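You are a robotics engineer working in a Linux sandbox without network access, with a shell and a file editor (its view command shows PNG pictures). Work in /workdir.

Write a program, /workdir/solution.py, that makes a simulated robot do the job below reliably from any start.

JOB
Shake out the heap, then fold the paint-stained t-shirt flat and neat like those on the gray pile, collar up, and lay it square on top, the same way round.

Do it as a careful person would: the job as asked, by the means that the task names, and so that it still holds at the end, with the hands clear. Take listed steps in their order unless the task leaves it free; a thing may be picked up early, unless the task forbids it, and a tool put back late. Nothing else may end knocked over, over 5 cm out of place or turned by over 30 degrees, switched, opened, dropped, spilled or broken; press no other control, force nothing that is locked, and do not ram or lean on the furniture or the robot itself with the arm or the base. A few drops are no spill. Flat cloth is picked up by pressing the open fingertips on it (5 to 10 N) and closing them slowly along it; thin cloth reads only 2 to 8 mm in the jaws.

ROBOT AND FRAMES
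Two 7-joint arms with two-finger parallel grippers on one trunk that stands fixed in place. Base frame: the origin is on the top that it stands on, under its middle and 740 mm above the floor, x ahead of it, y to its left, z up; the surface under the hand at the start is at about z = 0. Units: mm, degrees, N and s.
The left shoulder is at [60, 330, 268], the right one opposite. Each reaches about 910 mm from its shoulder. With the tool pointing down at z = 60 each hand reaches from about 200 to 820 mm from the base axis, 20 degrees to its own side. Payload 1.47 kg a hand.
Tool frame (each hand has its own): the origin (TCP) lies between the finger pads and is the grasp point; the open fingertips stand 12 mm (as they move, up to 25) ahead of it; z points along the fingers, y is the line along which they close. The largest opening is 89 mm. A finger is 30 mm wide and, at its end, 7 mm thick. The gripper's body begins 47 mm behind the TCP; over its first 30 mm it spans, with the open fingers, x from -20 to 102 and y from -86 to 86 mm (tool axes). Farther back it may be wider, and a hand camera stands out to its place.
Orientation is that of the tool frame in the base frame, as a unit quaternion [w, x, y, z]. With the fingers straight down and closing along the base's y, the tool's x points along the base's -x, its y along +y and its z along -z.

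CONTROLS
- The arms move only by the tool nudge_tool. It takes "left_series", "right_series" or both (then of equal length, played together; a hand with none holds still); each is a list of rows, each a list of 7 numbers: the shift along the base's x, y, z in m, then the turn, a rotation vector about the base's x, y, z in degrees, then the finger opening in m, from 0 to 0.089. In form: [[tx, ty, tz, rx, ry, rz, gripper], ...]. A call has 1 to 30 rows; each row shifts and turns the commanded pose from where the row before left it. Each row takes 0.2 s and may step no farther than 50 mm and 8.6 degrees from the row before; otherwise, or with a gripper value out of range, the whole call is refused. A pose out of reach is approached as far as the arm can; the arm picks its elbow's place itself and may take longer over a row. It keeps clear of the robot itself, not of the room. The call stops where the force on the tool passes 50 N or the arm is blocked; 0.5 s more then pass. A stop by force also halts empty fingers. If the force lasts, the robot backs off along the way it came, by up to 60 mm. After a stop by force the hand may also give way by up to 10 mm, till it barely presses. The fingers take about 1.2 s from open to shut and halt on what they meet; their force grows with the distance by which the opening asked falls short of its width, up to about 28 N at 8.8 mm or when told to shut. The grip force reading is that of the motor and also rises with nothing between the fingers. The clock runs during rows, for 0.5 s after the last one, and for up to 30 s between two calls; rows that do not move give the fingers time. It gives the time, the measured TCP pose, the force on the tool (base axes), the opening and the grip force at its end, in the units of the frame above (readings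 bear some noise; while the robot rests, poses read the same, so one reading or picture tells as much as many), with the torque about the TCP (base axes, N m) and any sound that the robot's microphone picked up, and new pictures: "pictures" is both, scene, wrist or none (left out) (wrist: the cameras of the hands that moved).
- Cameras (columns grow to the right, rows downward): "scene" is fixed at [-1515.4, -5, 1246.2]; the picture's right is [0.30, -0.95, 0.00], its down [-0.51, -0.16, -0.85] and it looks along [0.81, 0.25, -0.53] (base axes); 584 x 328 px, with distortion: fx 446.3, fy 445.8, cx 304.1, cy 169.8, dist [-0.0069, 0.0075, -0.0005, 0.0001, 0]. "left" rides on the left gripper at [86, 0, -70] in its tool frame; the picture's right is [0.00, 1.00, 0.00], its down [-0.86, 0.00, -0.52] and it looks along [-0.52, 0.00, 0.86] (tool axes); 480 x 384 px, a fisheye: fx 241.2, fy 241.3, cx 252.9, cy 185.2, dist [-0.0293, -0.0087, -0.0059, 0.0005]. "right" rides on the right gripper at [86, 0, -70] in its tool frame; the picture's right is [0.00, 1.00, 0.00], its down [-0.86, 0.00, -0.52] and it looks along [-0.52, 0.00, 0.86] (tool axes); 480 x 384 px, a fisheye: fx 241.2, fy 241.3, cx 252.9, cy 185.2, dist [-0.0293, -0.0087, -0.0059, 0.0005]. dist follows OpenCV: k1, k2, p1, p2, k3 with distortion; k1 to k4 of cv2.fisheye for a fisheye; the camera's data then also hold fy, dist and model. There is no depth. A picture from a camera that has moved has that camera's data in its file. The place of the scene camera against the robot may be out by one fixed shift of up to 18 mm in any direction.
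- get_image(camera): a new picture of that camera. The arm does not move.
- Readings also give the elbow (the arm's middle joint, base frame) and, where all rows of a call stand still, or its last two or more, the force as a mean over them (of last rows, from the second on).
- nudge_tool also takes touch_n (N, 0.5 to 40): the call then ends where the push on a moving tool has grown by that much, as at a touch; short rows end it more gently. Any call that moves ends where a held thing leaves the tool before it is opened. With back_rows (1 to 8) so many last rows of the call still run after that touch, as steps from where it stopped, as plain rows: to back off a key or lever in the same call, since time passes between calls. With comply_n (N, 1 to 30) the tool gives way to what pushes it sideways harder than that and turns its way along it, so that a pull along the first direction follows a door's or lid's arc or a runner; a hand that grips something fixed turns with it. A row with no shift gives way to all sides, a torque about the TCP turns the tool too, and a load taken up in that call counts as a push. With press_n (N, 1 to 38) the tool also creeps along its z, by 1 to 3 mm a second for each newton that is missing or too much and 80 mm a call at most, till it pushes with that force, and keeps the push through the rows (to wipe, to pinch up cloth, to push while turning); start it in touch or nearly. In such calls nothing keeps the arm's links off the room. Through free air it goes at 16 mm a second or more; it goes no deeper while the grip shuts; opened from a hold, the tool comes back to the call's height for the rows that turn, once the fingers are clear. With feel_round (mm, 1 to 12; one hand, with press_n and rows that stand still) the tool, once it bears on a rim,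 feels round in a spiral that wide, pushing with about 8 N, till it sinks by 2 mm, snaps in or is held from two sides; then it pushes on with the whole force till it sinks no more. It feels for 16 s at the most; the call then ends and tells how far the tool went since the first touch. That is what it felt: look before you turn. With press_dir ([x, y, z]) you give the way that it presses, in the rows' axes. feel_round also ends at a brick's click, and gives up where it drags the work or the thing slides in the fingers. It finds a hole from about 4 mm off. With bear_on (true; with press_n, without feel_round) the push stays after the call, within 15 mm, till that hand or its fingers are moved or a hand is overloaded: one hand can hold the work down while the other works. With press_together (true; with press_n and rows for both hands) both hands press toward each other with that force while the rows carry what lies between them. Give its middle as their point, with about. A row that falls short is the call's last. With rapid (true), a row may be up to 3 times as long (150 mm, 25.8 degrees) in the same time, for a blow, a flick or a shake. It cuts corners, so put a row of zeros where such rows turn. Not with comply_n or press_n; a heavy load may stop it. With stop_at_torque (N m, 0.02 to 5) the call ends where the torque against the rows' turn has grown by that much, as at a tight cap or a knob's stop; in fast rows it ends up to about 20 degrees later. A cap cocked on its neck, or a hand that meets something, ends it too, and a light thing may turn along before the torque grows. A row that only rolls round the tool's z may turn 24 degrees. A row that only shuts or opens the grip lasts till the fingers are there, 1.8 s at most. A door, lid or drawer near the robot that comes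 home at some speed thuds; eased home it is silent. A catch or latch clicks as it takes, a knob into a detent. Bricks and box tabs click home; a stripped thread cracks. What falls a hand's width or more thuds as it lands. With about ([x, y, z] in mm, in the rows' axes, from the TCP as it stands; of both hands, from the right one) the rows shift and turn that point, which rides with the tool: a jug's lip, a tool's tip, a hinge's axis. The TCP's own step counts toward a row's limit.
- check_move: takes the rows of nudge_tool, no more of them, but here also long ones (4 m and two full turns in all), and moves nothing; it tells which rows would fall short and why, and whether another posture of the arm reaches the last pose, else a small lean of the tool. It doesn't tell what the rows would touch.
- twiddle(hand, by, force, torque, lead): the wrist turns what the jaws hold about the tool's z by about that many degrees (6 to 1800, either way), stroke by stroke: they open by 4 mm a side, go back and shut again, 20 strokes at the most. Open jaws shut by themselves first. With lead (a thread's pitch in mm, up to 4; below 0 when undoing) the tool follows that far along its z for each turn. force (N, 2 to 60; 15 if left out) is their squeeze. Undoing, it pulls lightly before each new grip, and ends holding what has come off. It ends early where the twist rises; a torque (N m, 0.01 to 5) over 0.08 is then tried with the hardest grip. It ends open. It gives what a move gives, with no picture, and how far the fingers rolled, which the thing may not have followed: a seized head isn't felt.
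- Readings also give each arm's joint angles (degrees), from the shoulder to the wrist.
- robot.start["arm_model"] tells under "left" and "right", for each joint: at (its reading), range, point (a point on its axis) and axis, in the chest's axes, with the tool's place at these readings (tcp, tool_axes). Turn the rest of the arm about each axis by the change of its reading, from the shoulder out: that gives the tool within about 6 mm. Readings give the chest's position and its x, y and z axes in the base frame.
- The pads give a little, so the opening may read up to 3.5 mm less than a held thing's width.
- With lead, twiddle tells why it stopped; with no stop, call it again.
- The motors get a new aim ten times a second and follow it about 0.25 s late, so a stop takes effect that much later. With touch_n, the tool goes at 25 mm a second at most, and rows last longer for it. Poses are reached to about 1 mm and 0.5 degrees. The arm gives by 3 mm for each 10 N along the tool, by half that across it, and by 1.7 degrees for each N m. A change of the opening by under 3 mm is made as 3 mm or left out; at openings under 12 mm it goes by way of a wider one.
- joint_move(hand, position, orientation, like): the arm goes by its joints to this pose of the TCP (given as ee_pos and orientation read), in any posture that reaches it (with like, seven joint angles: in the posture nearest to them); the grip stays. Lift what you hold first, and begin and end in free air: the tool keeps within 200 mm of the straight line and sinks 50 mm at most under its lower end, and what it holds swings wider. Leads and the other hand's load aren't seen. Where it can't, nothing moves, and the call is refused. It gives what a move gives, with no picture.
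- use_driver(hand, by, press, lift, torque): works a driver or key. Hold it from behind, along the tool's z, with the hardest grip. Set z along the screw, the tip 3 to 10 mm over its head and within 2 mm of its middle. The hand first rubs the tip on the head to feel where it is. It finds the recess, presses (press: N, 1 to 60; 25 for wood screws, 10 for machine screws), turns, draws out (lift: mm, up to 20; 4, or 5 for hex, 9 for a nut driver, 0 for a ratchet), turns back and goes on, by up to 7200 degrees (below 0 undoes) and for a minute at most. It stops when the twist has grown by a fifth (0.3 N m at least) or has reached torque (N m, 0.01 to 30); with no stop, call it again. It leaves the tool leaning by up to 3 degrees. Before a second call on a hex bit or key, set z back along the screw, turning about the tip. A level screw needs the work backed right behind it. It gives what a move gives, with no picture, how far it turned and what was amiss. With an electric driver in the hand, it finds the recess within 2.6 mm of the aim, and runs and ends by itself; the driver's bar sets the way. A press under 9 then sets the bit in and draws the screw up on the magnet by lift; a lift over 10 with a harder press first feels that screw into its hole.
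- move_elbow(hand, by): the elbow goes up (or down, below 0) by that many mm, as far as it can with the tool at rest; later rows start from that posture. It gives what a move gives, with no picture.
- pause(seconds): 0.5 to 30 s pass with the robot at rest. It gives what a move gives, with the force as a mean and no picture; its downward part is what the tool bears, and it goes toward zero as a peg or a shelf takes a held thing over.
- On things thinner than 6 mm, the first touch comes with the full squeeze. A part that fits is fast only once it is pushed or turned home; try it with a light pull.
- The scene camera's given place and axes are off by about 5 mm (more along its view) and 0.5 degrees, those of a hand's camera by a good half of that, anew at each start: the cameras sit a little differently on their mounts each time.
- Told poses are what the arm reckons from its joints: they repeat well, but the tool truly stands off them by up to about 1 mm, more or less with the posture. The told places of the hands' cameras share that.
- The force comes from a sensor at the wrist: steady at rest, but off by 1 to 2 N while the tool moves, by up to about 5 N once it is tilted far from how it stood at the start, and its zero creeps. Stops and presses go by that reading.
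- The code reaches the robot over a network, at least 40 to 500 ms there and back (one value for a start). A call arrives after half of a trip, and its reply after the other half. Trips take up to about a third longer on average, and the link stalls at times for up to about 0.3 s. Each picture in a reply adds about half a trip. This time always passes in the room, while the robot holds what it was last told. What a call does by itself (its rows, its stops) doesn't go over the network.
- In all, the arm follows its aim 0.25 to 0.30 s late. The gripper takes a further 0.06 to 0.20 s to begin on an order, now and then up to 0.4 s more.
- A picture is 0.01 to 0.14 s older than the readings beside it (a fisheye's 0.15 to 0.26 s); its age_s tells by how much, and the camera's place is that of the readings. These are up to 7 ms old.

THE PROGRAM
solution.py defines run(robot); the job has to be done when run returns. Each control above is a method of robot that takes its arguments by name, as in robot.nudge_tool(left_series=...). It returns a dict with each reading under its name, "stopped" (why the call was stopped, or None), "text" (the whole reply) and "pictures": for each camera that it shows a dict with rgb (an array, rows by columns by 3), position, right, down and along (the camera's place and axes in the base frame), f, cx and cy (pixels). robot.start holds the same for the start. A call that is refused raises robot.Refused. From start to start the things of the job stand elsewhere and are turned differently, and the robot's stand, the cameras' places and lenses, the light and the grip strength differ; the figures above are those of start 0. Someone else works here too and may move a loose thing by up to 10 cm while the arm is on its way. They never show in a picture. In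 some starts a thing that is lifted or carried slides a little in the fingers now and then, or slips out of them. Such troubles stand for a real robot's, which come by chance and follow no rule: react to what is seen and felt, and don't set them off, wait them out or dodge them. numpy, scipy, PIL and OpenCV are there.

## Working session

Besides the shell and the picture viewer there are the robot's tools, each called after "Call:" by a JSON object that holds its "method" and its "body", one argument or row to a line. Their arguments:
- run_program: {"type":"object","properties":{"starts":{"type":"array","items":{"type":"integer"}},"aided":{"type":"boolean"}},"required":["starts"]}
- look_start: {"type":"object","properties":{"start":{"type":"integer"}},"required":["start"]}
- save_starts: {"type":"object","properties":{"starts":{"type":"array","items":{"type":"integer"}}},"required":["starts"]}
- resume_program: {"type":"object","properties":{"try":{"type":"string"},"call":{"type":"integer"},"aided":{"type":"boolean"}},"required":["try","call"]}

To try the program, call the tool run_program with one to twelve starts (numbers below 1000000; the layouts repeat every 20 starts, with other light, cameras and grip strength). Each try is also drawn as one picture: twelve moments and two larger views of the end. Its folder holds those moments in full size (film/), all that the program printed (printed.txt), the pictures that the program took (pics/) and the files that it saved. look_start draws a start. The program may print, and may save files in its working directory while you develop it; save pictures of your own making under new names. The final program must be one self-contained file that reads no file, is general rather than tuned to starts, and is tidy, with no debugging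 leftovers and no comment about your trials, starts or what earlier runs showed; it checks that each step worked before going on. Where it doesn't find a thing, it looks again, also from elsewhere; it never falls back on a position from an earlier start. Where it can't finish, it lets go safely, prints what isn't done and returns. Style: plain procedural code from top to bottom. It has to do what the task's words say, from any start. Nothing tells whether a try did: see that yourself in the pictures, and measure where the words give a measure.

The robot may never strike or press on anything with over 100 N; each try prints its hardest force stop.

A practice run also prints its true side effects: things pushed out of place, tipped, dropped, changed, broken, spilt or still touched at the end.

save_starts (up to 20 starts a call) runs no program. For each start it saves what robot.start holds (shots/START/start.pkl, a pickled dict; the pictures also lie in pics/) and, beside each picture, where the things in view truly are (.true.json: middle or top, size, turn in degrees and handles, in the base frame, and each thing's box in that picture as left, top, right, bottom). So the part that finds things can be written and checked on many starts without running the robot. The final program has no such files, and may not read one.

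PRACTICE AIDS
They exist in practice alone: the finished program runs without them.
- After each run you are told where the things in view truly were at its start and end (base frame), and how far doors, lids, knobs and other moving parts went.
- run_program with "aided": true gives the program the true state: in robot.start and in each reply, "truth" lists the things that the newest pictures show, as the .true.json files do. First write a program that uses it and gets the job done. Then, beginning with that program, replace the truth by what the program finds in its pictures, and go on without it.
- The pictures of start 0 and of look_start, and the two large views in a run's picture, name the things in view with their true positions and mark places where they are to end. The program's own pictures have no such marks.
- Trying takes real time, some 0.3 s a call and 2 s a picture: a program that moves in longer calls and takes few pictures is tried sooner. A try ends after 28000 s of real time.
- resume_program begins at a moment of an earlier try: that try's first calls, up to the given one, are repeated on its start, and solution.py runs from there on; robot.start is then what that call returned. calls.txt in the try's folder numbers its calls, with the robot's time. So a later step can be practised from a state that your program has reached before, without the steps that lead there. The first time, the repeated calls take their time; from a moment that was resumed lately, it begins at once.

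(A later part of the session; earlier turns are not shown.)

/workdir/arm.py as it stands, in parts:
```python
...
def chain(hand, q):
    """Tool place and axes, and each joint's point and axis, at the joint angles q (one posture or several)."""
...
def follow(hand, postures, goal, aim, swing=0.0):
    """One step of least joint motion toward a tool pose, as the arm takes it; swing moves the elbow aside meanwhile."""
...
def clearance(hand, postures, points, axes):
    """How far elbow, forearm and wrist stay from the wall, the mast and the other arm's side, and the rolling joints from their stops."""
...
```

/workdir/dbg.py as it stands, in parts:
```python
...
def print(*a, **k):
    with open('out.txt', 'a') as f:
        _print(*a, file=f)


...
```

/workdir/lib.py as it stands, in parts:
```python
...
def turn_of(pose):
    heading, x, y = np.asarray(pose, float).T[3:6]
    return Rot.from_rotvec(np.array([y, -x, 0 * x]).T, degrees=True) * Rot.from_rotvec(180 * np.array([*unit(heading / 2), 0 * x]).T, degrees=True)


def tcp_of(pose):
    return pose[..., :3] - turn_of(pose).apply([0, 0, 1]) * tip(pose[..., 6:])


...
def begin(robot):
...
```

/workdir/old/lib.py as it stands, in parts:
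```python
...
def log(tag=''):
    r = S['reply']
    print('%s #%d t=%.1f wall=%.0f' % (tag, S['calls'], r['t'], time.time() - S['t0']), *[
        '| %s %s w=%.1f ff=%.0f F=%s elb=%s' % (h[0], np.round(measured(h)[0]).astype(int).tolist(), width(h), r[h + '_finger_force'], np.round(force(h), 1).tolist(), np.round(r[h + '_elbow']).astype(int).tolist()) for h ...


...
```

```bash
cd /workdir; grep -n "" runs/027_start112/out.txt | tail -60 | cut -c1-230; python - <<'E'
import json,numpy as np
L=[json.loads(l) for l in open('runs/027_start112/log.jsonl')]
for r in L[146:185]:
    print(r['call'],round(r['t']),np.round(r['pose']['right']).astype(int).tolist(),np.round(r['right_joint angles']).astype(int).tolist(),np.round(r['right_elbow']).astype(int).tolist(),r['right_gripper_width'],(r.get('stopped') or '')[:60],r['shots'])
print(json.dumps(L[0]['arm_model']['right']))
E
```

```text
68:   swivel right 9 [ 4. 26.] joint j1 -1
69:laid #124 t=288.3 wall=4543 | l [213, 59, 318] w=3.5 ff=28 F=[0.3, -2.1, -1.0] | r [307, -399, 225] w=3.5 ff=28 F=[-0.4, 2.1, 0.2]
70:   truth #125 [[521, -489, 2], [316, -382, 223], [214, 64, 329], [677, 46, 2], [308, 136, 19]] open 0.59 top 338.0 down
71:   held fit [ 286. -470.   84.] 1408.0 8832.0
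72:folded #127 t=293.1 wall=4611 | l [337, 75, 18] w=3.1 ff=28 F=[-0.5, -1.5, 0.1] | r [295, -400, 18] w=3.5 ff=28 F=[0.1, 1.2, 0.6]
73:   truth #129 [[520, -490, 2], [317, -384, 6], [357, 74, 29], [676, 46, 3], [308, 139, 2]] open 0.67 top 53.0 down
74:   ribs 84 338
75:   flat fit [ 287. -463.   84.] 7348.0 stains 0.0 layout [ 378. -470.   97.]
76:   hem top 0.0 616 0.0
77:   shut #132 t=304.6 wall=4713 | l [618, 11, -1] w=3.8 ff=11 F=[0.5, -0.4, 4.1] | r [485, -440, 0] w=3.5 ff=28 F=[-0.3, 1.2, 6.6]
78:gap 469 pull 0.1 #134 t=309.3 wall=4773 | l [600, 60, 706] w=3.5 ff=11 F=[0.4, -1.5, -0.8] | r [600, -401, 620] w=3.1 ff=28 F=[-0.1, 0.6, 0.2]
79:gap 483 pull 0.7 #135 t=310.4 wall=4782 | l [600, 74, 706] w=3.5 ff=10 F=[0.5, -1.6, -1.3] | r [600, -401, 620] w=3.1 ff=27 F=[-0.1, 1.2, 0.3]
80:gap 490 pull 1.0 #136 t=311.5 wall=4791 | l [600, 81, 706] w=3.5 ff=11 F=[0.4, -2.2, -1.5] | r [600, -401, 620] w=3.1 ff=28 F=[0.0, 1.5, 0.3]
81:gap 497 pull 1.2 #137 t=312.6 wall=4800 | l [600, 88, 706] w=3.5 ff=10 F=[0.4, -2.5, -1.1] | r [600, -401, 620] w=3.1 ff=28 F=[-0.1, 1.7, 0.3]
82:gap 504 pull 1.5 #138 t=313.6 wall=4810 | l [600, 95, 706] w=3.5 ff=10 F=[0.6, -3.2, -1.8] | r [600, -401, 620] w=3.1 ff=28 F=[0.0, 2.0, 0.4]
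83:   truth #140 [[617, -436, 629], [605, -428, 174], [620, -12, 58], [620, 125, 703], [596, 108, 360]] open 0.09 top 723.0 down
84:laid #141 t=320.6 wall=4877 | l [211, 89, 304] w=3.5 ff=10 F=[0.4, -1.9, -0.8] | r [303, -400, 225] w=2.8 ff=28 F=[-0.2, 1.3, 0.1]
85:folded #142 t=324.5 wall=4915 | l [301, 100, 18] w=3.5 ff=10 F=[-0.6, -1.2, 0.2] | r [276, -404, 18] w=2.8 ff=28 F=[0.1, 0.9, 0.4]
86:   truth #144 [[290, -438, 6], [553, -437, 12], [663, 55, 1], [304, 133, 11], [299, 159, 2]] open 0.67 top 43.0 up
87:   ribs 93 256
88:   flat fit [ 326. -485.   92.] 7712.0 stains 1416.0 layout [ 378. -470.   97.]
89:   hem top 44.0 643 41.0
90:   shut #147 t=341.4 wall=5042 | l [427, 134, -1] w=4.5 ff=8 F=[-0.2, -1.1, 5.4] | r [446, -414, 0] w=3.5 ff=28 F=[0.8, 0.5, 6.6]
91:gap 548 pull 0.1 #149 t=346.0 wall=5096 | l [600, 169, 620] w=4.5 ff=8 F=[0.6, -1.1, -1.1] | r [600, -379, 620] w=3.5 ff=27 F=[-0.4, 0.5, 0.0]
92:gap 562 pull 0.2 #150 t=347.0 wall=5104 | l [600, 183, 620] w=4.5 ff=8 F=[0.5, -1.4, -1.1] | r [600, -379, 620] w=3.5 ff=28 F=[-0.4, 0.6, 0.1]
93:gap 576 pull 0.2 #151 t=348.1 wall=5113 | l [600, 197, 620] w=4.5 ff=8 F=[0.5, -1.4, -0.9] | r [600, -379, 620] w=3.5 ff=28 F=[-0.3, 0.6, 0.2]
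94:gap 590 pull 0.4 #152 t=349.3 wall=5123 | l [600, 211, 620] w=4.5 ff=8 F=[-0.2, -1.4, -1.2] | r [600, -379, 620] w=3.5 ff=28 F=[-0.5, 0.8, 0.2]
95:gap 604 pull 0.5 #153 t=350.4 wall=5131 | l [600, 225, 620] w=4.5 ff=8 F=[0.3, -1.4, -0.8] | r [600, -379, 620] w=3.5 ff=28 F=[-0.4, 0.9, 0.3]
96:gap 618 pull 0.7 #154 t=351.4 wall=5139 | l [600, 239, 620] w=4.5 ff=8 F=[0.3, -1.9, -1.1] | r [600, -379, 620] w=3.5 ff=28 F=[-0.3, 1.1, 0.2]
97:gap 625 pull 1.1 #155 t=352.5 wall=5148 | l [600, 246, 620] w=4.5 ff=8 F=[0.5, -2.1, -1.2] | r [600, -379, 620] w=3.5 ff=28 F=[-0.4, 1.5, 0.2]
98:gap 632 pull 1.9 #156 t=353.5 wall=5156 | l [600, 253, 620] w=4.5 ff=8 F=[0.4, -2.8, -0.7] | r [600, -379, 620] w=3.5 ff=28 F=[-0.4, 2.3, 0.2]
99:   truth #158 [[591, -381, 278], [624, -385, 532], [647, 153, 422], [564, 146, 163], [607, 277, 507]] open 0.11 top 636.0 up
100:laid #159 t=360.9 wall=5241 | l [183, 205, 12] w=3.8 ff=7 F=[0.5, -1.3, 2.1] | r [260, -418, 12] w=3.1 ff=28 F=[-0.1, 1.3, 1.1]
101:   truth #161 [[584, -387, 2], [343, -412, 18], [394, 137, 11], [641, 160, 1], [276, 232, 20]] open 0.72 top 29.0 down
102:   ribs 97 641
103:   flat fit [ 368. -417.   98.] 0.0 stains 0.0 layout [ 378. -470.   97.]
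104:   hem top -3.0 650 0.0
105:   unwind right [-24.4 -25.7  22.9  98.3  10.1  93.5  -0.6]
106:[  2.5 -23.1   5.4  98.7   0.7  92.3   8.1]
107:   shut #165 t=375.9 wall=5349 | l [406, 194, -1] w=4.5 ff=28 F=[0.1, -1.1, 8.2] | r [487, -381, -1] w=3.5 ff=28 F=[-0.2, 1.0, 7.7]
108:gap 580 pull 0.3 #167 t=380.3 wall=5401 | l [600, 154, 620] w=3.8 ff=29 F=[0.2, -1.8, -0.9] | r [600, -426, 620] w=3.5 ff=27 F=[-0.6, 1.1, 0.0]
109:gap 594 pull 0.9 #168 t=381.4 wall=5410 | l [600, 168, 620] w=3.8 ff=28 F=[0.4, -1.4, -1.3] | r [600, -426, 620] w=3.5 ff=28 F=[-0.6, 1.7, -0.1]
110:gap 601 pull 1.5 #169 t=382.5 wall=5418 | l [600, 175, 620] w=3.8 ff=28 F=[0.2, -3.1, -0.8] | r [600, -426, 620] w=3.5 ff=28 F=[-0.5, 2.3, 0.0]
111:gap 608 pull 2.2 #170 t=383.5 wall=5426 | l [600, 182, 620] w=3.8 ff=28 F=[0.4, -3.4, -1.4] | r [600, -426, 620] w=3.5 ff=28 F=[-0.4, 3.0, -0.3]
112:   truth #172 [[608, -438, 553], [608, -413, 281], [550, 79, 167], [656, 109, 427], [585, 225, 511]] open 0.12 top 636.0 up
113:   TIGHT right [7. 7.] [ 600. -426.  620.   90.   42.  -20.    0.] [ 266. -465.   12.   97.  -20.  -12.    0.]
114:   swivel right -22 [ 6. 31.] joint j1 52
115:   OFF #175 t=392.9 wall=5514 | l [191, 139, 12] w=3.8 ff=28 F=[0.6, -3.2, -0.4] | r [266, -465, 12] w=3.5 ff=28 F=[3.5, -5.7, 9.0]
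116:['stops so far: 1', 'stopped in row 5 (right hand): the arm was blocked (forearm on something outside); the commanded pose is now the measured one']
117:A step failed: stopped in row 5 (right hand): the arm was blocked (forearm on something outside); the commanded pose is now the measured one
118:   truth #176 [[516, -443, 108], [690, -388, -36], [680, 118, -82], [537, 115, 12], [461, 211, 121]] open 0.42 top 230.0 up
119:   swivel right -27 [-8. 31.] joint j1 1
120:   unwind left [ 74.6 -16.6 -32.   89.6 -17.   95.1  40.2]
121:[ 20.6 -13.4   9.3  90.   -3.7  92.8  29.3]
122:   truth #183 [[362, -207, 47], [359, -202, 2], [387, -2, 1], [375, 62, 9], [345, -32, 27]] open 0.16 top 132.0 down
123:pile [435. 361.  -4. 352. 283.]
124:   shut #191 t=424.0 wall=5742 | l [492, -166, 0] w=4.5 ff=17 F=[-0.8, -0.9, 6.9] | r [500, -350, 620] w=88.9 ff=0 F=[-0.3, 0.4, 0.7]
125:   truth #196 [[486, -367, 1], [478, -21, 2], [381, 79, 1], [420, -86, 34], [415, 23, 30]] open 0.24 top 70.0 up
126:   shut #198 t=448.5 wall=5961 | l [380, 460, 490] w=88.5 ff=0 F=[0.3, -0.5, -0.2] | r [384, 110, 0] w=8.0 ff=19 F=[-0.7, -0.7, 12.5]
127:TIME CAP
146 335 [446, -414, 0, 92, 0, -5, 16] [-3, 9, -8, 145, -8, 25, -96] [158, -342, 549] 14.3  []
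147 341 [446, -414, 0, 92, 0, -5, 0] [-3, 9, -8, 145, -8, 24, -96] [158, -342, 549] 3.5  []
148 345 [600, -379, 620, 90, 45, 0, 0] [2, -10, -8, 79, 3, 66, -96] [63, -337, 566] 3.5  []
149 346 [600, -379, 620, 90, 45, 0, 0] [2, -10, -8, 79, 4, 66, -96] [63, -337, 566] 3.5  []
150 347 [600, -379, 620, 90, 45, 0, 0] [2, -10, -8, 79, 4, 66, -96] [63, -337, 566] 3.5  []
151 348 [600, -379, 620, 90, 45, 0, 0] [2, -10, -8, 79, 4, 66, -96] [63, -337, 566] 3.5  []
152 349 [600, -379, 620, 90, 45, 0, 0] [2, -10, -8, 79, 4, 66, -96] [63, -337, 566] 3.5  []
153 350 [600, -379, 620, 90, 45, 0, 0] [2, -10, -8, 79, 4, 66, -96] [63, -337, 566] 3.5  []
154 351 [600, -379, 620, 90, 45, 0, 0] [2, -10, -8, 79, 4, 66, -96] [63, -337, 566] 3.5  []
155 352 [600, -379, 620, 90, 45, 0, 0] [2, -10, -8, 79, 4, 66, -96] [63, -337, 566] 3.5  []
156 354 [600, -379, 620, 90, 45, 0, 0] [2, -10, -8, 79, 4, 66, -96] [63, -337, 566] 3.5  []
157 355 [600, -379, 620, 90, 45, 0, 0] [3, -10, -8, 79, 3, 66, -96] [63, -337, 566] 3.5  []Traceback (most recent call last):
  File "<stdin>", line 4, in <module>
KeyError: 't'
```

```bash
cd /workdir; cat > jl.py <<'E'
import json,numpy as np,sys
run,a,b,h=sys.argv[1],int(sys.argv[2]),int(sys.argv[3]),sys.argv[4]
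L=[json.loads(l) for l in open('runs/%s/log.jsonl'%run)]
names={int(l.split()[0].rstrip(':.')):l.split()[-1] for l in open('runs/%s/calls.txt'%run) if l.split() and l.split()[0].rstrip(':.').isdigit()}
for r in L[a:b]:
    if 't' not in r: continue
    print(r['call'],names.get(r['call']),round(r['t']),np.round(r['pose'][h]).astype(int).tolist(),np.round(r[h+'_joint angles']).astype(int).tolist(),np.round(r[h+'_elbow']).astype(int).tolist(),r[h+'_gripper_width'],(r.get('stopped') or '')[:90])
E
head -5 runs/027_start100/calls.txt; python jl.py 027_start100 96 124 right; python jl.py 027_start112 162 180 right; python - <<'E'
import json
L=[json.loads(l) for l in open('/workdir/runs/027_start112/log.jsonl')]
print(L[0]['arm_model']['right']['range'], L[0]['arm_model']['left']['range'])
E
sed -n 50,60p runs/027_start100/out.txt | cut -c1-200
```

```text
1 3.4 s nudge_tool
2 3.5 s get_image
3 3.6 s get_image
4 4.9 s nudge_tool
5 4.9 s get_image
96 nudge_tool 174 [500, -350, 620, 0, 40, 0, 89] [2, -23, -3, 88, 0, 74, -2] [-4, -335, 559] 88.4 
97 nudge_tool 177 [500, -350, 620, 0, 40, 0, 89] [2, -23, -3, 88, 0, 75, -2] [-4, -335, 559] 88.4 
98 nudge_tool 182 [430, -160, 480, 0, 12, 0, 89] [6, -17, 17, 93, 0, 92, 22] [21, -319, 563] 88.4 
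100 nudge_tool 186 [392, 194, 0, 64, 0, 0, 16] [36, 48, 28, 88, -27, 52, 9] [246, -165, 432] 16.4 
101 nudge_tool 188 [392, 194, 0, 64, 0, 0, 0] [36, 48, 29, 88, -27, 52, 9] [247, -166, 431] 0.0 
102 nudge_tool 192 [430, -160, 480, 0, 12, 0, 89] [7, -17, 16, 93, 0, 92, 23] [21, -320, 563] 88.8 
104 nudge_tool 196 [392, 182, -1, 67, 0, 0, 16] [35, 45, 27, 90, -26, 50, 5] [243, -171, 440] 16.4 
105 nudge_tool 198 [392, 182, -1, 67, 0, 0, 0] [35, 46, 28, 91, -26, 50, 5] [244, -171, 440] 1.2 
106 nudge_tool 201 [425, 150, 820, 35, 62, 68, 0] [14, -6, 36, 78, -10, 15, 26] [65, -297, 564] 0.0 stopped in row 12 (right hand): the held thing left the tool; the commanded pose is now th
108 nudge_tool 203 [425, 151, 821, 35, 63, 70, 0] [15, -6, 34, 80, -7, 12, 24] [62, -299, 564] 0.0 
109 nudge_tool 205 [425, 151, 374, 35, 63, 70, 60] [10, 19, 53, 139, 13, -68, -8] [175, -267, 535] 59.6 
110 move_elbow 207 [425, 151, 374, 35, 63, 70, 60] [-6, 77, 100, 134, 12, -81, -74] [348, -311, 342] 59.6 
111 nudge_tool 208 [430, -270, 480, 0, 12, 0, 89] [-27, 73, 126, 138, 66, -79, -83] [322, -414, 382] 76.4 stopped in row 5 (right hand): the arm was blocked (upper arm on something outside); the c
112 nudge_tool 209 [416, 21, 356, 25, 44, 48, 76] [-27, 73, 126, 138, 66, -79, -83] [322, -414, 382] 76.4 
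113 move_elbow 210 [416, 21, 356, 25, 44, 48, 76] [-14, 88, 131, 136, 58, -94, -93] [353, -361, 310] 76.4 
114 nudge_tool 213 [430, -270, 480, 0, 12, 0, 89] [-23, 84, 125, 141, 64, -86, -86] [342, -404, 327] 71.6 stopped in row 5 (right hand): the arm was blocked (upper arm on something outside); the c
115 nudge_tool 214 [412, 12, 311, 24, 40, 46, 72] [-23, 84, 125, 141, 64, -86, -86] [342, -404, 328] 71.6 
116 nudge_tool 216 [430, -270, 480, 0, 12, 0, 89] [-23, 84, 125, 142, 64, -85, -85] [342, -405, 329] 65.6 stopped in row 4 (right hand): the arm was blocked (upper arm on something outside); the c
117 nudge_tool 218 [400, -100, 490, 0, 12, 0, 89] [-3, 21, 69, 60, 150, -95, -129] [183, -288, 536] 88.8 
119 nudge_tool 219 [401, -80, 460, 4, 17, 8, 89] [-3, 21, 69, 60, 150, -95, -129] [184, -288, 535] 88.8 
120 joint_move 220 [401, -80, 460, 4, 17, 8, 89] [-3, 21, 69, 60, 150, -95, -129] [184, -288, 535] 88.8 
121 nudge_tool 223 [430, -270, 480, 0, 12, 0, 89] [-28, 10, 54, 67, 167, -95, -158] [152, -330, 551] 88.8 
122 joint_move 224 [425, -243, 456, 1, 13, 1, 89] [-5, 7, 24, 66, 174, -94, -163] [147, -316, 552] 88.8 
123 joint_move 226 [425, -243, 456, 1, 13, 1, 89] [-28, 10, 55, 67, 167, -95, -158] [152, -330, 551] 88.8 
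163 joint_move 368 [430, -270, 480, 0, 12, 0, 89] [2, -23, 5, 99, 1, 92, 8] [-7, -328, 558] 88.9 
164 nudge_tool 374 [487, -381, -1, 98, 0, 0, 16] [10, 15, -16, 137, 8, 28, -111] [186, -323, 538] 14.3 
165 nudge_tool 376 [487, -381, -1, 98, 0, 0, 0] [10, 15, -16, 137, 9, 28, -111] [186, -323, 538] 3.5 
166 nudge_tool 379 [600, -426, 620, 90, 42, -20, 0] [12, -8, -12, 78, -21, 67, -91] [69, -339, 565] 3.5 
167 nudge_tool 380 [600, -426, 620, 90, 42, -20, 0] [12, -8, -12, 78, -21, 67, -91] [69, -339, 565] 3.5 
168 nudge_tool 381 [600, -426, 620, 90, 42, -20, 0] [12, -8, -12, 78, -21, 67, -91] [69, -339, 565] 3.5 
169 nudge_tool 382 [600, -426, 620, 90, 42, -20, 0] [12, -8, -12, 78, -21, 67, -91] [69, -340, 565] 3.5 
170 nudge_tool 384 [600, -426, 620, 90, 42, -20, 0] [12, -8, -12, 78, -21, 67, -91] [69, -339, 565] 3.5 
171 nudge_tool 385 [600, -426, 620, 90, 42, -20, 0] [11, -9, -12, 78, -21, 67, -91] [69, -339, 565] 3.5 
173 nudge_tool 389 [652, -438, 267, 92, 12, -16, 0] [9, 12, -15, 97, -13, 58, -92] [173, -327, 543] 3.5 
174 joint_move 391 [652, -438, 267, 92, 12, -16, 0] [50, 24, -66, 97, 10, 57, -107] [185, -254, 527] 3.5 
175 nudge_tool 393 [266, -465, 12, 97, -20, -12, 0] [71, -8, -72, 122, -31, 63, -83] [100, -368, 561] 3.5 stopped in row 5 (right hand): the arm was blocked (forearm on something outside); the com
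177 joint_move 396 [510, -438, 198, 97, 0, -20, 0] [0, -2, -3, 123, -24, 60, -89] [100, -333, 563] 3.5 
178 nudge_tool 397 [510, -438, 200, 97, 0, -20, 0] [0, -2, -3, 123, -24, 61, -89] [99, -333, 563] 3.5 
179 nudge_tool 402 [380, -210, 100, 0, 0, 0, 0] [4, -16, 18, 152, 7, 44, 16] [24, -316, 563] 3.5 
[[-175.0, 175.0], [-116.0, 118.0], [-175.0, 175.0], [-3.0, 181.0], [-175.0, 175.0], [-95.0, 178.0], [-175.0, 175.0]] [[-175.0, 175.0], [-116.0, 118.0], [-175.0, 175.0], [-3.0, 181.0], [-175.0, 175.0], [-95.0, 178.0], [-175.0, 175.0]]
A step failed: the shirt does not lie flat
   unwind right [-23.2 -25.5  22.1  98.5   9.7  93.2  -0.4]
[  2.5 -23.    5.5  98.6   0.4  92.4   8. ]
pile [434. 489.  -8. 355. 284.]
   shut #94 t=167.7 wall=2526 | l [634, 52, 0] w=3.6 ff=28 F=[-0.2, -0.8, 2.0] | r [500, -350, 620] w=88.4 ff=0 F=[-0.6, -0.1, 0.2]
   truth #99 [[414, 130, 1], [492, 43, 2], [429, -415, 1], [369, 177, 11], [460, -94, 32]] open 0.3 top 65.0 down
   shut #101 t=187.7 wall=2755 | l [380, 460, 490] w=88.4 ff=0 F=[-0.2, 0.0, -0.3] | r [392, 194, 0] w=0.0 ff=21 F=[1.2, -0.7, 4.6]
   truth #103 [[406, 137, 2], [491, 43, 2], [429, -415, 1], [359, 179, 11], [460, -94, 31]] open 0.3 top 62.0 down
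   shut #105 t=197.7 wall=2873 | l [380, 460, 490] w=88.4 ff=0 F=[-0.1, 0.1, -0.1] | r [392, 182, -1] w=1.2 ff=28 F=[1.6, 0.2, 5.7]
   OFF #106 t=200.9 wall=2995 | l [380, 460, 490] w=88.4 ff=0 F=[-0.1, -0.2, 0.0] | r [425, 150, 820] w=0.0 ff=23 F=[-0.3, 0.0, 0.1]
['stopped in row 12 (right hand): the held thing left the tool; the commanded pose is now the measured one']
```

```bash
cd /workdir; cat > t18.py <<'E'
import json,numpy as np
exec(open('lib.py').read()+open('arm.py').read().replace('dbg_','#dbg_'))
L=[json.loads(l) for l in open('runs/027_start112/log.jsonl')]
class R: start=L[0]
dbg_begin=lambda r:None
begin(R)
def cl(q):
    q=np.array([q],float); _,_,p,a=chain('right',q); 
    e,w=p[0,3],p[0,4]; b=e-115*a[0,3]
    return np.round(clearance('right',q,p,a)), np.round(e),np.round(b),np.round(w)
for c in (173,174,175,177): print(c,cl(L[c]['right_joint angles']))
for c in (173,174):
  q=np.array([L[c]['right_joint angles']],float)
  P=np.array([L[174]['pose']['right'],[492,-440,200,97,0,-20,0],[325,-460,80,97,0,-20,0],L[175]['pose']['right']])
  for a,b in zip(P,P[1:]):
    for p in np.linspace(a,b,9)[1:]:
        q,_,_=follow('right',q,tcp_of(p),turn_of(p).as_matrix())
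    print(np.round(p),np.round(q),cl(q[0]))
E
python t18.py; grep -h "swivel" runs/02[3-7]_start*/out.txt | grep -v start100 | awk '{print $2,$(NF-2)}' | sort | uniq -c;  grep  "swivel" runs/02[3-7]_start*/out.txt | grep -v 027_start100 | grep joint | cut -c1-120
```

```text
173 (array([39.]), array([ 173., -327.,  543.]), array([ 161., -441.,  550.]), array([ 520., -367.,  505.]))
174 (array([74.]), array([ 185., -254.,  527.]), array([ 160., -358.,  570.]), array([ 523., -346.,  501.]))
175 (array([-1.]), array([ 100., -367.,  561.]), array([  98., -481.,  546.]), array([ 436., -361.,  458.]))
177 (array([32.]), array([ 101., -333.,  563.]), array([  93., -448.,  563.]), array([ 434., -354.,  456.]))
[ 492. -440.  200.   97.    0.  -20.    0.] [[ 11.  -6. -15. 126. -25.  61. -88.]] (array([26.]), array([  82., -339.,  565.]), array([  75., -454.,  562.]), array([ 417., -358.,  459.]))
[ 325. -460.   80.   97.    0.  -20.    0.] [[  2. -27. -18. 165. -42.  43. -79.]] (array([20.]), array([ -27., -350.,  552.]), array([ -54., -460.,  536.]), array([ 253., -388.,  343.]))
[ 266. -465.   12.   97.  -20.  -12.    0.] [[  5.  -6. -25. 160. -30.  45. -92.]] (array([6.]), array([  77., -351.,  564.]), array([  38., -459.,  559.]), array([ 286., -414.,  289.]))
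[ 492. -440.  200.   97.    0.  -20.    0.] [[ 105.   17. -114.  127.   -5.   57. -104.]] (array([81.]), array([  90., -254.,  554.]), array([  71., -363.,  585.]), array([ 415., -339.,  454.]))
[ 325. -460.   80.   97.    0.  -20.    0.] [[ 126.   36. -132.  168.   11.   35. -117.]] (array([77.]), array([   7., -191.,  526.]), array([ -15., -293.,  576.]), array([ 253., -343.,  327.]))
[ 266. -465.   12.   97.  -20.  -12.    0.] [[ 101.   13. -117.  162.   -8.   40. -108.]] (array([27.]), array([  97., -278.,  559.]), array([  66., -386.,  582.]), array([ 285., -393.,  285.]))
      1 left -14
      1 left -9
      1 left 0
      1 left 106
      1 left 128
      1 left 130
      1 left 135
      1 left 147
      1 left 154
      1 left 156
      1 left 168
      1 left 28
      1 left 38
      1 left 39
      1 left 41
      1 left 42
      1 left 51
      1 left 52
      2 left 53
      1 left 69
      1 left 71
      1 left 98
      5 right -1
      1 right -12
      6 right -15
     10 right -16
      5 right -17
      1 right -18
      4 right -2
      1 right -3
      3 right -4
      3 right -5
      7 right -6
      4 right -7
      1 right -79
      1 right -8
      1 right -82
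      3 right -9
     17 right 0
     14 right 1
      1 right 15
      1 right 18
      5 right 2
      1 right 26
      2 right 3
      2 right 4
     10 right elbow
     86 right joint
runs/023_start20/out.txt:   swivel right -7 [ 4. 37.] joint j1 0 err 1.0
runs/023_start20/out.txt:   swivel right 11 [ 1. 26.] joint j1 2 err 0.0
runs/023_start20/out.txt:   swivel right 10 [ 2. 27.] joint j1 1 err 1.0
runs/023_start21/out.txt:   swivel right -7 [ 1. 34.] joint j1 1 err 1.0
runs/023_start21/out.txt:   swivel right 12 [-2. 27.] joint j1 2 err 0.0
runs/023_start21/out.txt:   swivel right -25 [ 0. 33.] joint j1 -82 err 5.0
runs/023_start21/out.txt:   swivel right 30 [-21.  49.] joint j1 -9 err 0.0
runs/023_start22/out.txt:   swivel right -7 [ 2. 34.] joint j1 1 err 0.0
runs/023_start23/out.txt:   swivel right -14 [-30.  35.] joint j1 1 err 1.0
runs/023_start23/out.txt:   swivel right 22 [-35.  26.] joint j1 1 err 0.0
runs/023_start23/out.txt:   swivel left -30 [-16. 157.] joint j1 -14 err 1.0
runs/023_start27/out.txt:   swivel right -9 [-6. 35.] joint j1 1 err 1.0
runs/023_start27/out.txt:   swivel right 14 [-10.  26.] joint j1 0 err 0.0
runs/023_start28/out.txt:   swivel right -7 [ 0. 31.] joint j1 -2 err 1.0
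runs/023_start28/out.txt:   swivel right 7 [ 1. 28.] joint j1 -7 err 1.0
runs/023_start28/out.txt:   swivel right 6 [ 7. 29.] joint j1 -7 err 0.0
runs/023_start28/out.txt:   swivel left -30 [  5. 198.] joint j1 42 err 3.0
runs/023_start28/out.txt:   swivel left -8 [-1. 26.] joint j1 128 err 7.0
runs/023_start29/out.txt:   swivel right -7 [ 3. 36.] joint j1 0 err 1.0
runs/023_start29/out.txt:   swivel right 14 [-9. 26.] joint j1 0 err 1.0
runs/023_start29/out.txt:   swivel right 12 [-3. 26.] joint j1 0 err 1.0
runs/023_start30/out.txt:   swivel right -7 [-1. 30.] joint j1 -1 err 1.0
runs/023_start30/out.txt:   swivel right 6 [ 8. 27.] joint j1 -9 err 1.0
runs/023_start30/out.txt:   swivel right 6 [ 7. 28.] joint j1 -7 err 2.0
runs/023_start31/out.txt:   swivel right -7 [ 1. 33.] joint j1 2 err 1.0
runs/023_start31/out.txt:   swivel right 10 [ 1. 26.] joint j1 0 err 0.0
runs/023_start32/out.txt:   swivel right -9 [-7. 35.] joint j1 1 err 0.0
runs/023_start32/out.txt:   swivel right 10 [ 9. 27.] joint j1 -2 err 0.0
runs/023_start33/out.txt:   swivel right -7 [ 3. 35.] joint j1 1 err 0.0
runs/023_start39/out.txt:   swivel right -7 [ 4. 37.] joint j1 0 err 1.0
runs/023_start39/out.txt:   swivel right -27 [ 1. 26.] joint j1 -79 err 4.0
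runs/023_start39/out.txt:   swivel right 30 [-16.  68.] joint j1 -6 err 1.0
runs/023_start39/out.txt:   swivel right 14 [-1. 27.] joint j1 -2 err 1.0
runs/024_start40/out.txt:   swivel right -7 [ 3. 36.] joint j1 0 err 1.0
runs/024_start50/out.txt:   swivel right -8 [-1. 36.] joint j1 0 err 1.0
runs/024_start53/out.txt:   swivel right -9 [-7. 35.] joint j1 1 err 0.0
runs/024_start56/out.txt:   swivel right -7 [ 1. 34.] joint j1 2 err 0.0
runs/025_start62/out.txt:   swivel right -7 [ 2. 35.] joint j1 1 err 0.0
runs/025_start62/out.txt:   swivel right -3 [ 9. 27.] joint j1 4 err 1.0
runs/025_start62/out.txt:   swivel right 8 [ 7. 26.] joint j1 0 err 0.0
runs/025_start62/out.txt:   swivel right 11 [-16.  30.] joint j1 15 err 0.0
runs/025_start64/out.txt:   swivel right -7 [ 4. 37.] joint j1 0 err 1.0
runs/025_start65/out.txt:   swivel right -8 [ 2. 28.] joint j1 0 err 1.0
runs/025_start65/out.txt:   swivel right 10 [-6. 29.] joint j1 -6 err 0.0
runs/025_start65/out.txt:   swivel left 24 [-7. 26.] joint j1 53 err 35.0
runs/025_start66/out.txt:   swivel right -8 [ 0. 37.] joint j1 -1 err 1.0
runs/025_start67/out.txt:   swivel right -6 [ 7. 35.] joint j1 1 err 1.0
runs/025_start67/out.txt:   swivel right 18 [-43.  31.] joint j1 18 err 1.0
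runs/025_start67/out.txt:   swivel right -4 [ 0. 27.] joint j1 0 err 3.0
runs/025_start67/out.txt:   swivel right -3 [10. 29.] joint j1 -1 err 1.0
runs/025_start67/out.txt:   swivel right 5 [10. 31.] joint j1 0 err 4.0
runs/025_start70/out.txt:   swivel right -7 [ 5. 37.] joint j1 0 err 1.0
runs/025_start70/out.txt:   swivel right -4 [10. 26.] joint j1 -12 err 1.0
runs/025_start70/out.txt:   swivel right 6 [ 8. 27.] joint j1 -6 err 0.0
runs/025_start70/out.txt:   swivel left 30 [  9. 179.] joint j1 0 err 1.0
runs/025_start70/out.txt:   swivel right 4 [ 0. 21.] joint j1 -6 err 1.0
runs/025_start70/out.txt:   swivel right 14 [-19.  27.] joint j1 -6 err 0.0
runs/025_start73/out.txt:   swivel right -10 [-12.  34.] joint j1 1 err 0.0
runs/025_start73/out.txt:   swivel right -5 [ 8. 31.] joint j1 -3 err 1.0
runs/025_start73/out.txt:   swivel right 9 [-7. 28.] joint j1 -2 err 0.0
runs/025_start74/out.txt:   swivel right -7 [ 7. 29.] joint j1 -1 err 1.0
runs/025_start74/out.txt:   swivel right 5 [-1. 23.] joint j1 -5 err 1.0
runs/025_start74/out.txt:   swivel right 30 [ 3. 32.] joint j1 -9 err 4.0
runs/025_start75/out.txt:   swivel right -7 [ 7. 29.] joint j1 -1 err 2.0
runs/025_start75/out.txt:   swivel right 10 [-15.  30.] joint j1 3 err 1.0
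runs/025_start75/out.txt:   swivel right 9 [-6. 28.] joint j1 -5 err 0.0
runs/025_start75/out.txt:   swivel right 6 [ 6. 28.] joint j1 -5 err 0.0
runs/025_start76/out.txt:   swivel right -7 [ 2. 35.] joint j1 1 err 0.0
runs/025_start76/out.txt:   swivel right 8 [-4. 30.] joint j1 3 err 1.0
runs/025_start77/out.txt:   swivel right -10 [-12.  35.] joint j1 1 err 0.0
runs/025_start77/out.txt:   swivel right -6 [ 1. 30.] joint j1 -18 err 2.0
runs/025_start77/out.txt:   swivel right 7 [ 9. 28.] joint j1 -4 err 1.0
runs/025_start77/out.txt:   swivel right 6 [ 8. 28.] joint j1 -7 err 1.0
runs/025_start77/out.txt:   swivel left 30 [  0. 256.] joint j1 28 err 0.0
runs/025_start78/out.txt:   swivel right -8 [-0. 37.] joint j1 0 err 1.0
runs/025_start78/out.txt:   swivel right -3 [ 9. 34.] joint j1 -4 err 1.0
runs/025_start78/out.txt:   swivel right -3 [ 9. 31.] joint j1 -4 err 2.0
runs/025_start78/out.txt:   swivel right 11 [-18.  28.] joint j1 4 err 0.0
runs/025_start78/out.txt:   swivel left -30 [ -5. 178.] joint j1 -9 err 0.0
runs/026_start80/out.txt:   swivel right -7 [ 6. 29.] joint j1 0
runs/026_start80/out.txt:   swivel right 11 [ 6. 29.] joint j1 -2
runs/026_start80/out.txt:   swivel right 8 [-4. 31.] joint j1 16
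runs/026_start81/out.txt:   swivel right 12 [-3. 27.] joint j1 -1
runs/026_start81/out.txt:   swivel right 5 [ 9. 32.] joint j1 2
runs/026_start81/out.txt:   swivel right -3 [ 9. 28.] joint j1 0
runs/026_start82/out.txt:   swivel right -5 [10. 26.] joint j1 4
runs/026_start82/out.txt:   swivel right -5 [-6. 27.] joint j1 4
runs/026_start82/out.txt:   swivel right -4 [ 4. 23.] joint j1 -7
runs/026_start83/out.txt:   swivel right -6 [-12.  28.] joint j1 -3
runs/026_start83/out.txt:   swivel right 5 [ 7. 29.] joint j1 4
runs/026_start88/out.txt:   swivel right -5 [ 6. 30.] joint j1 -2
runs/026_start88/out.txt:   swivel right 7 [ 0. 30.] joint j1 13
runs/026_start89/out.txt:   swivel right -18 [ 7. 35.] joint j1 0
runs/026_start89/out.txt:   swivel right -6 [10. 28.] joint j1 0
runs/026_start89/out.txt:   swivel right -8 [-17.  29.] joint j1 -18
runs/026_start89/out.txt:   swivel right -6 [-3. 31.] joint j1 -14
runs/026_start90/out.txt:   swivel right -5 [10. 28.] joint j1 -1
runs/026_start91/out.txt:   swivel right 10 [ 8. 30.] joint j1 -3
runs/026_start91/out.txt:   swivel right -5 [ 7. 29.] joint j1 -3
runs/026_start92/out.txt:   swivel right -4 [ 3. 28.] joint j1 0
runs/026_start92/out.txt:   swivel right 7 [10. 27.] joint j1 1
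runs/026_start93/out.txt:   swivel right -4 [ 0. 27.] joint j1 0
runs/026_start93/out.txt:   swivel right -4 [ 7. 29.] joint j1 -2
runs/026_start95/out.txt:   swivel right -6 [ 5. 33.] joint j1 2
runs/026_start95/out.txt:   swivel right 12 [ 3. 28.] joint j1 -2
runs/026_start95/out.txt:   swivel right -6 [-1. 25.] joint j1 -14
runs/026_start99/out.txt:   swivel right -7 [ 6. 28.] joint j1 0
runs/026_start99/out.txt:   swivel right -27 [ 8. 31.] joint j1 53
runs/026_start99/out.txt:   swivel right -9 [-17.  24.] joint j1 -8
runs/027_start101/out.txt:   swivel right -7 [ 8. 30.] joint j1 -1
runs/027_start101/out.txt:   swivel right 10 [ 4. 28.] joint j1 -2
runs/027_start101/out.txt:   swivel right -4 [ 9. 26.] joint j1 -9
runs/027_start102/out.txt:   swivel right -6 [ 9. 37.] joint j1 0
runs/027_start103/out.txt:   swivel right -5 [ 8. 29.] joint j1 -13
runs/027_start107/out.txt:   swivel right -5 [ 9. 28.] joint j1 -13
runs/027_start109/out.txt:   swivel right -16 [ 6. 35.] joint j1 2
runs/027_start109/out.txt:   swivel right -7 [ 6. 29.] joint j1 0
runs/027_start109/out.txt:   swivel right -6 [ 8. 28.] joint j1 -2
runs/027_start110/out.txt:   swivel right -7 [ 5. 37.] joint j1 -1
runs/027_start110/out.txt:   swivel right -5 [-1. 28.] joint j1 -4
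runs/027_start112/out.txt:   swivel right -4 [ 5. 29.] joint j1 -2
runs/027_start112/out.txt:   swivel right 9 [ 4. 26.] joint j1 -1
runs/027_start112/out.txt:   swivel right -22 [ 6. 31.] joint j1 52
runs/027_start112/out.txt:   swivel right -27 [-8. 31.] joint j1 1
runs/027_start113/out.txt:   swivel right -6 [ 9. 28.] joint j1 0
runs/027_start113/out.txt:   swivel right -4 [ 1. 26.] joint j1 3
runs/027_start115/out.txt:   swivel right -8 [ 4. 30.] joint j1 -1
runs/027_start115/out.txt:   swivel right -5 [-1. 29.] joint j1 -2
runs/027_start115/out.txt:   swivel right -6 [ 5. 31.] joint j1 -14
runs/027_start117/out.txt:   swivel right 10 [ 7. 31.] joint j1 -4
runs/027_start117/out.txt:   swivel right -6 [ 6. 24.] joint j1 -1
```

```bash
cd /workdir; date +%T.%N; python pv6.py runs/027_start107 runs/027_start109 runs/027_start110 runs/027_start102 runs/027_start103 runs/027_start113; cp v/m.png v/o.png; cp v/m1.png v/o1.png; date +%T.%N
```

```text
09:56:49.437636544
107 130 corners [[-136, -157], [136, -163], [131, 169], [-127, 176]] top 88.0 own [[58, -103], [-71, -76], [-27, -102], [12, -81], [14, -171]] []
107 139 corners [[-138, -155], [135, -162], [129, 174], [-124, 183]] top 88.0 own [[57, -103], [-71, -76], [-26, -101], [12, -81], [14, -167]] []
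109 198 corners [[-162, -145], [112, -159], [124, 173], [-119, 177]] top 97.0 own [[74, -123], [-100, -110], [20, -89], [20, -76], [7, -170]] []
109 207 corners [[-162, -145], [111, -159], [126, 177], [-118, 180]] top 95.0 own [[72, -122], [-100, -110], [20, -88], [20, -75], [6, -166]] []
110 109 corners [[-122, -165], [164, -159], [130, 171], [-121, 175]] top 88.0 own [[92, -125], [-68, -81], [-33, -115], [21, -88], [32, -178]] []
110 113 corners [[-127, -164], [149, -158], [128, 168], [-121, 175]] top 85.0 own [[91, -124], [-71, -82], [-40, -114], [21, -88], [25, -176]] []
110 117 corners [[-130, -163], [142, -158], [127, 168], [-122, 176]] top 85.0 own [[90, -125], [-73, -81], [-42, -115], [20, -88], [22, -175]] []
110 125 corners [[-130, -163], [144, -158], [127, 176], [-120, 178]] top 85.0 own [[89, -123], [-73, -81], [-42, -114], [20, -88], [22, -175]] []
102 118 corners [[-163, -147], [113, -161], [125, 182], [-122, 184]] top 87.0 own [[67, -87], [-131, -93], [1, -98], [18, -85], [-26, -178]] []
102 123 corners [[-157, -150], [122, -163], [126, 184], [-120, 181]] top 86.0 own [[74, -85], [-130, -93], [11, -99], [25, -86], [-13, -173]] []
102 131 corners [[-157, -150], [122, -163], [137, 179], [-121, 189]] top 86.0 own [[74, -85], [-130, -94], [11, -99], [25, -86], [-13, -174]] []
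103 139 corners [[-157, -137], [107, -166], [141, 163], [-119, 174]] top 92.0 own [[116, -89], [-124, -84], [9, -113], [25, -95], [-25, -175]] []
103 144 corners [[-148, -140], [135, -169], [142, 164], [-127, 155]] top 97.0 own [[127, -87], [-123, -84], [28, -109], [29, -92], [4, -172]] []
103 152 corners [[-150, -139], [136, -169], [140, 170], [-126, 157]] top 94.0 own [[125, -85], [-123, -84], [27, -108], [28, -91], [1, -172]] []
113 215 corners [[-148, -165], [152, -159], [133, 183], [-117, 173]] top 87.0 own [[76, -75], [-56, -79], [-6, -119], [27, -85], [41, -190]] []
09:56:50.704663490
```

```bash
cd /workdir; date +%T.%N; python sm.py runs/027_start101 runs/027_start106 runs/027_start115 runs/027_start117 runs/027_start113 | cut -c1-700; cat mm.py; ls runs/027_start101 runs/027_start106 runs/027_start115 runs/027_start117 runs/027_start100| grep -E "held|start|flat" | tr '\n' ' '
```

```text
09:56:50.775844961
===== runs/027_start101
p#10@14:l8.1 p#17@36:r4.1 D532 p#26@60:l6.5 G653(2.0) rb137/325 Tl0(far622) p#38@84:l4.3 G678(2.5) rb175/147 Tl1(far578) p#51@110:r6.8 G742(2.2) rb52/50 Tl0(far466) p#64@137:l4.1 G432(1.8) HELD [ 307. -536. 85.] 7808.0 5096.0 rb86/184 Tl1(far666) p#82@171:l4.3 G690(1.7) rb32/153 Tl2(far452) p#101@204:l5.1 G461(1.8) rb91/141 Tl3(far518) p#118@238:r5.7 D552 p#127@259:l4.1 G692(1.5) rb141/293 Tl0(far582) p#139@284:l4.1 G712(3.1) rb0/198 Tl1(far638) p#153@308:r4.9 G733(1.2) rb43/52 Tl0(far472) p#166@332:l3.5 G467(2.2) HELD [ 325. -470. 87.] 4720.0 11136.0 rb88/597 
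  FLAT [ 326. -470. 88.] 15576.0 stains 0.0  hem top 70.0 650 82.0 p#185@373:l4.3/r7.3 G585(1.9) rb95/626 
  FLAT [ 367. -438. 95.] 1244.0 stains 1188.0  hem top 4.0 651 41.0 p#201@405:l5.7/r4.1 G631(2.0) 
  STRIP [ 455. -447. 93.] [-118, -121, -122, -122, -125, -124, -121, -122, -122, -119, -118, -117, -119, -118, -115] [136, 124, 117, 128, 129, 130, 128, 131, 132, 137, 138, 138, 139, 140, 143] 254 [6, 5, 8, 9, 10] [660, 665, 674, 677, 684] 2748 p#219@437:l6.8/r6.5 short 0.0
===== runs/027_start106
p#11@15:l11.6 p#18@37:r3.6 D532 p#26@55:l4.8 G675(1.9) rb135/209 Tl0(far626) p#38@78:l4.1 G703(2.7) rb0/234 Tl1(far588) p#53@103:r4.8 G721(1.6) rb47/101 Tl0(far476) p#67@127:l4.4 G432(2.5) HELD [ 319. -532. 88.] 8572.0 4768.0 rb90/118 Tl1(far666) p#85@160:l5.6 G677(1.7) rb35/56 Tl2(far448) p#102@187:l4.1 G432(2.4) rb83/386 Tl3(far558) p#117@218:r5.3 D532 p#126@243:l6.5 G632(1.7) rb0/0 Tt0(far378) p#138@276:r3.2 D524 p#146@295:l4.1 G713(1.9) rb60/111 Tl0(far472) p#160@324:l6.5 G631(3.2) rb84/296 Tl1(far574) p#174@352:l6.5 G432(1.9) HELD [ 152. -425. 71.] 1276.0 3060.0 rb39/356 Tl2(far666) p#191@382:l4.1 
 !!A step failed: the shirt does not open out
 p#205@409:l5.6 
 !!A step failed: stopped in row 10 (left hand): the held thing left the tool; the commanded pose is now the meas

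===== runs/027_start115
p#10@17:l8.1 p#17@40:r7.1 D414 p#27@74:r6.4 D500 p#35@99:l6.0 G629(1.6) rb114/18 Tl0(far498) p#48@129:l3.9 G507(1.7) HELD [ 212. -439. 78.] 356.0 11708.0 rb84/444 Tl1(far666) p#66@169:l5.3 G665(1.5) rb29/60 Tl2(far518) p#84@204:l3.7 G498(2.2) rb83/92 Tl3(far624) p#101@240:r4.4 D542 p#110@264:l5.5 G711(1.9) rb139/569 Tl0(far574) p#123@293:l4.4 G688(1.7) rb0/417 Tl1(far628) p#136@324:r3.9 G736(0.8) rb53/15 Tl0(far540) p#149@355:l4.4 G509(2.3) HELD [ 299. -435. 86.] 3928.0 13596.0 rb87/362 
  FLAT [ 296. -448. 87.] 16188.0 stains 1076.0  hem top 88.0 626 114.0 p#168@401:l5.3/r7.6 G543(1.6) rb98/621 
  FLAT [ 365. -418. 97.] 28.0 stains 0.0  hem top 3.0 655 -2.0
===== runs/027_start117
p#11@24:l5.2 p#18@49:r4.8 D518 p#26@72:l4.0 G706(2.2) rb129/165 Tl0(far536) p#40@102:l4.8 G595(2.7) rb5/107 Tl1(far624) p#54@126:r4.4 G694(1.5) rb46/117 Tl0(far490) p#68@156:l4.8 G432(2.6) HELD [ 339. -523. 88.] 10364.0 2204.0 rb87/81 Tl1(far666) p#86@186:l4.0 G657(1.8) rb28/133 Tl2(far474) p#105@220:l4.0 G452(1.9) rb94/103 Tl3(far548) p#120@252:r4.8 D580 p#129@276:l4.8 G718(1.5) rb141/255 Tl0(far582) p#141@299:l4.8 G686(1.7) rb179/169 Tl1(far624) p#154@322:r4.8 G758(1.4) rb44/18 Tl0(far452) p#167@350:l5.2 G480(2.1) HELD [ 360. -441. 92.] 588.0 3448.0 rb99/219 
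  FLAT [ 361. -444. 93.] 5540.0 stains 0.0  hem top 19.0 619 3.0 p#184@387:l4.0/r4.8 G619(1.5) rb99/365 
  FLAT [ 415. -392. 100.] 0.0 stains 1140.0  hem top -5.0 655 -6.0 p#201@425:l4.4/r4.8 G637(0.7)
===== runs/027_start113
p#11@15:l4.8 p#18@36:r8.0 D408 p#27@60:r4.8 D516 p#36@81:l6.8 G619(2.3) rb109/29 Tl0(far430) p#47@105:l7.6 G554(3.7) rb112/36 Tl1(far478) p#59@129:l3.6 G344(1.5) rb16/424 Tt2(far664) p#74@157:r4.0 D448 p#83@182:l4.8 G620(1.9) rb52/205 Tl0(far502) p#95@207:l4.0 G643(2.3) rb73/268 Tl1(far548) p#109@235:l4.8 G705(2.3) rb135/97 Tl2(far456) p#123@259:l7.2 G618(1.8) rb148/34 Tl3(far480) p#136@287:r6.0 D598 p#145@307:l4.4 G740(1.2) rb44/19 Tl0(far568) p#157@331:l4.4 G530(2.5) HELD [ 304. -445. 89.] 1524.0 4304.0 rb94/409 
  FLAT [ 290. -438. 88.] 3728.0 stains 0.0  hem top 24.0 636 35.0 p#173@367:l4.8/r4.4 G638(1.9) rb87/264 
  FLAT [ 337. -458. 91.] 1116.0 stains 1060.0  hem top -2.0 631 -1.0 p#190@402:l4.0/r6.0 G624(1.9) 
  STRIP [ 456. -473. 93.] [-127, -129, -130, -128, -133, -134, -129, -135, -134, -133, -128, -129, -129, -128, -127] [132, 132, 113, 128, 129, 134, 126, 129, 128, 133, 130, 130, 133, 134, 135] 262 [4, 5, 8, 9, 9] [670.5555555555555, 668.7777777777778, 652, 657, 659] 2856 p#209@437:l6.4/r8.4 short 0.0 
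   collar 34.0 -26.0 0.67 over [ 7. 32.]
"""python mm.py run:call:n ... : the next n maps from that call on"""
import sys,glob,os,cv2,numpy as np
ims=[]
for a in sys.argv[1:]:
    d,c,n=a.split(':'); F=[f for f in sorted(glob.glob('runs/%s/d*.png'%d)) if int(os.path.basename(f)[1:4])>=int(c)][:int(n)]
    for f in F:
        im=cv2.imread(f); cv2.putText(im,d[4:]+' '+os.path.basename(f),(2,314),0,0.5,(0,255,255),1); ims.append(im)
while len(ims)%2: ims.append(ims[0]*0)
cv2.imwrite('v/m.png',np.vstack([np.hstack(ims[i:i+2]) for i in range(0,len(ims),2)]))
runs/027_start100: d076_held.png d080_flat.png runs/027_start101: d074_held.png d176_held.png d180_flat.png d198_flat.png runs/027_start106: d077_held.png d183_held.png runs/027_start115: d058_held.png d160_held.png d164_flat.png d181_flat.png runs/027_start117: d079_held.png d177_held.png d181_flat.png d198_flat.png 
```

```bash
cd /workdir; python mm.py 027_start101:58:4 027_start106:61:4 027_start117:62:4; cp v/m.png v/a.png; python mm.py 027_start100:60:4 027_start115:42:3 027_start101:160:1 027_start101:176:2; cp v/m.png v/b.png
```

```text
(no output)
```

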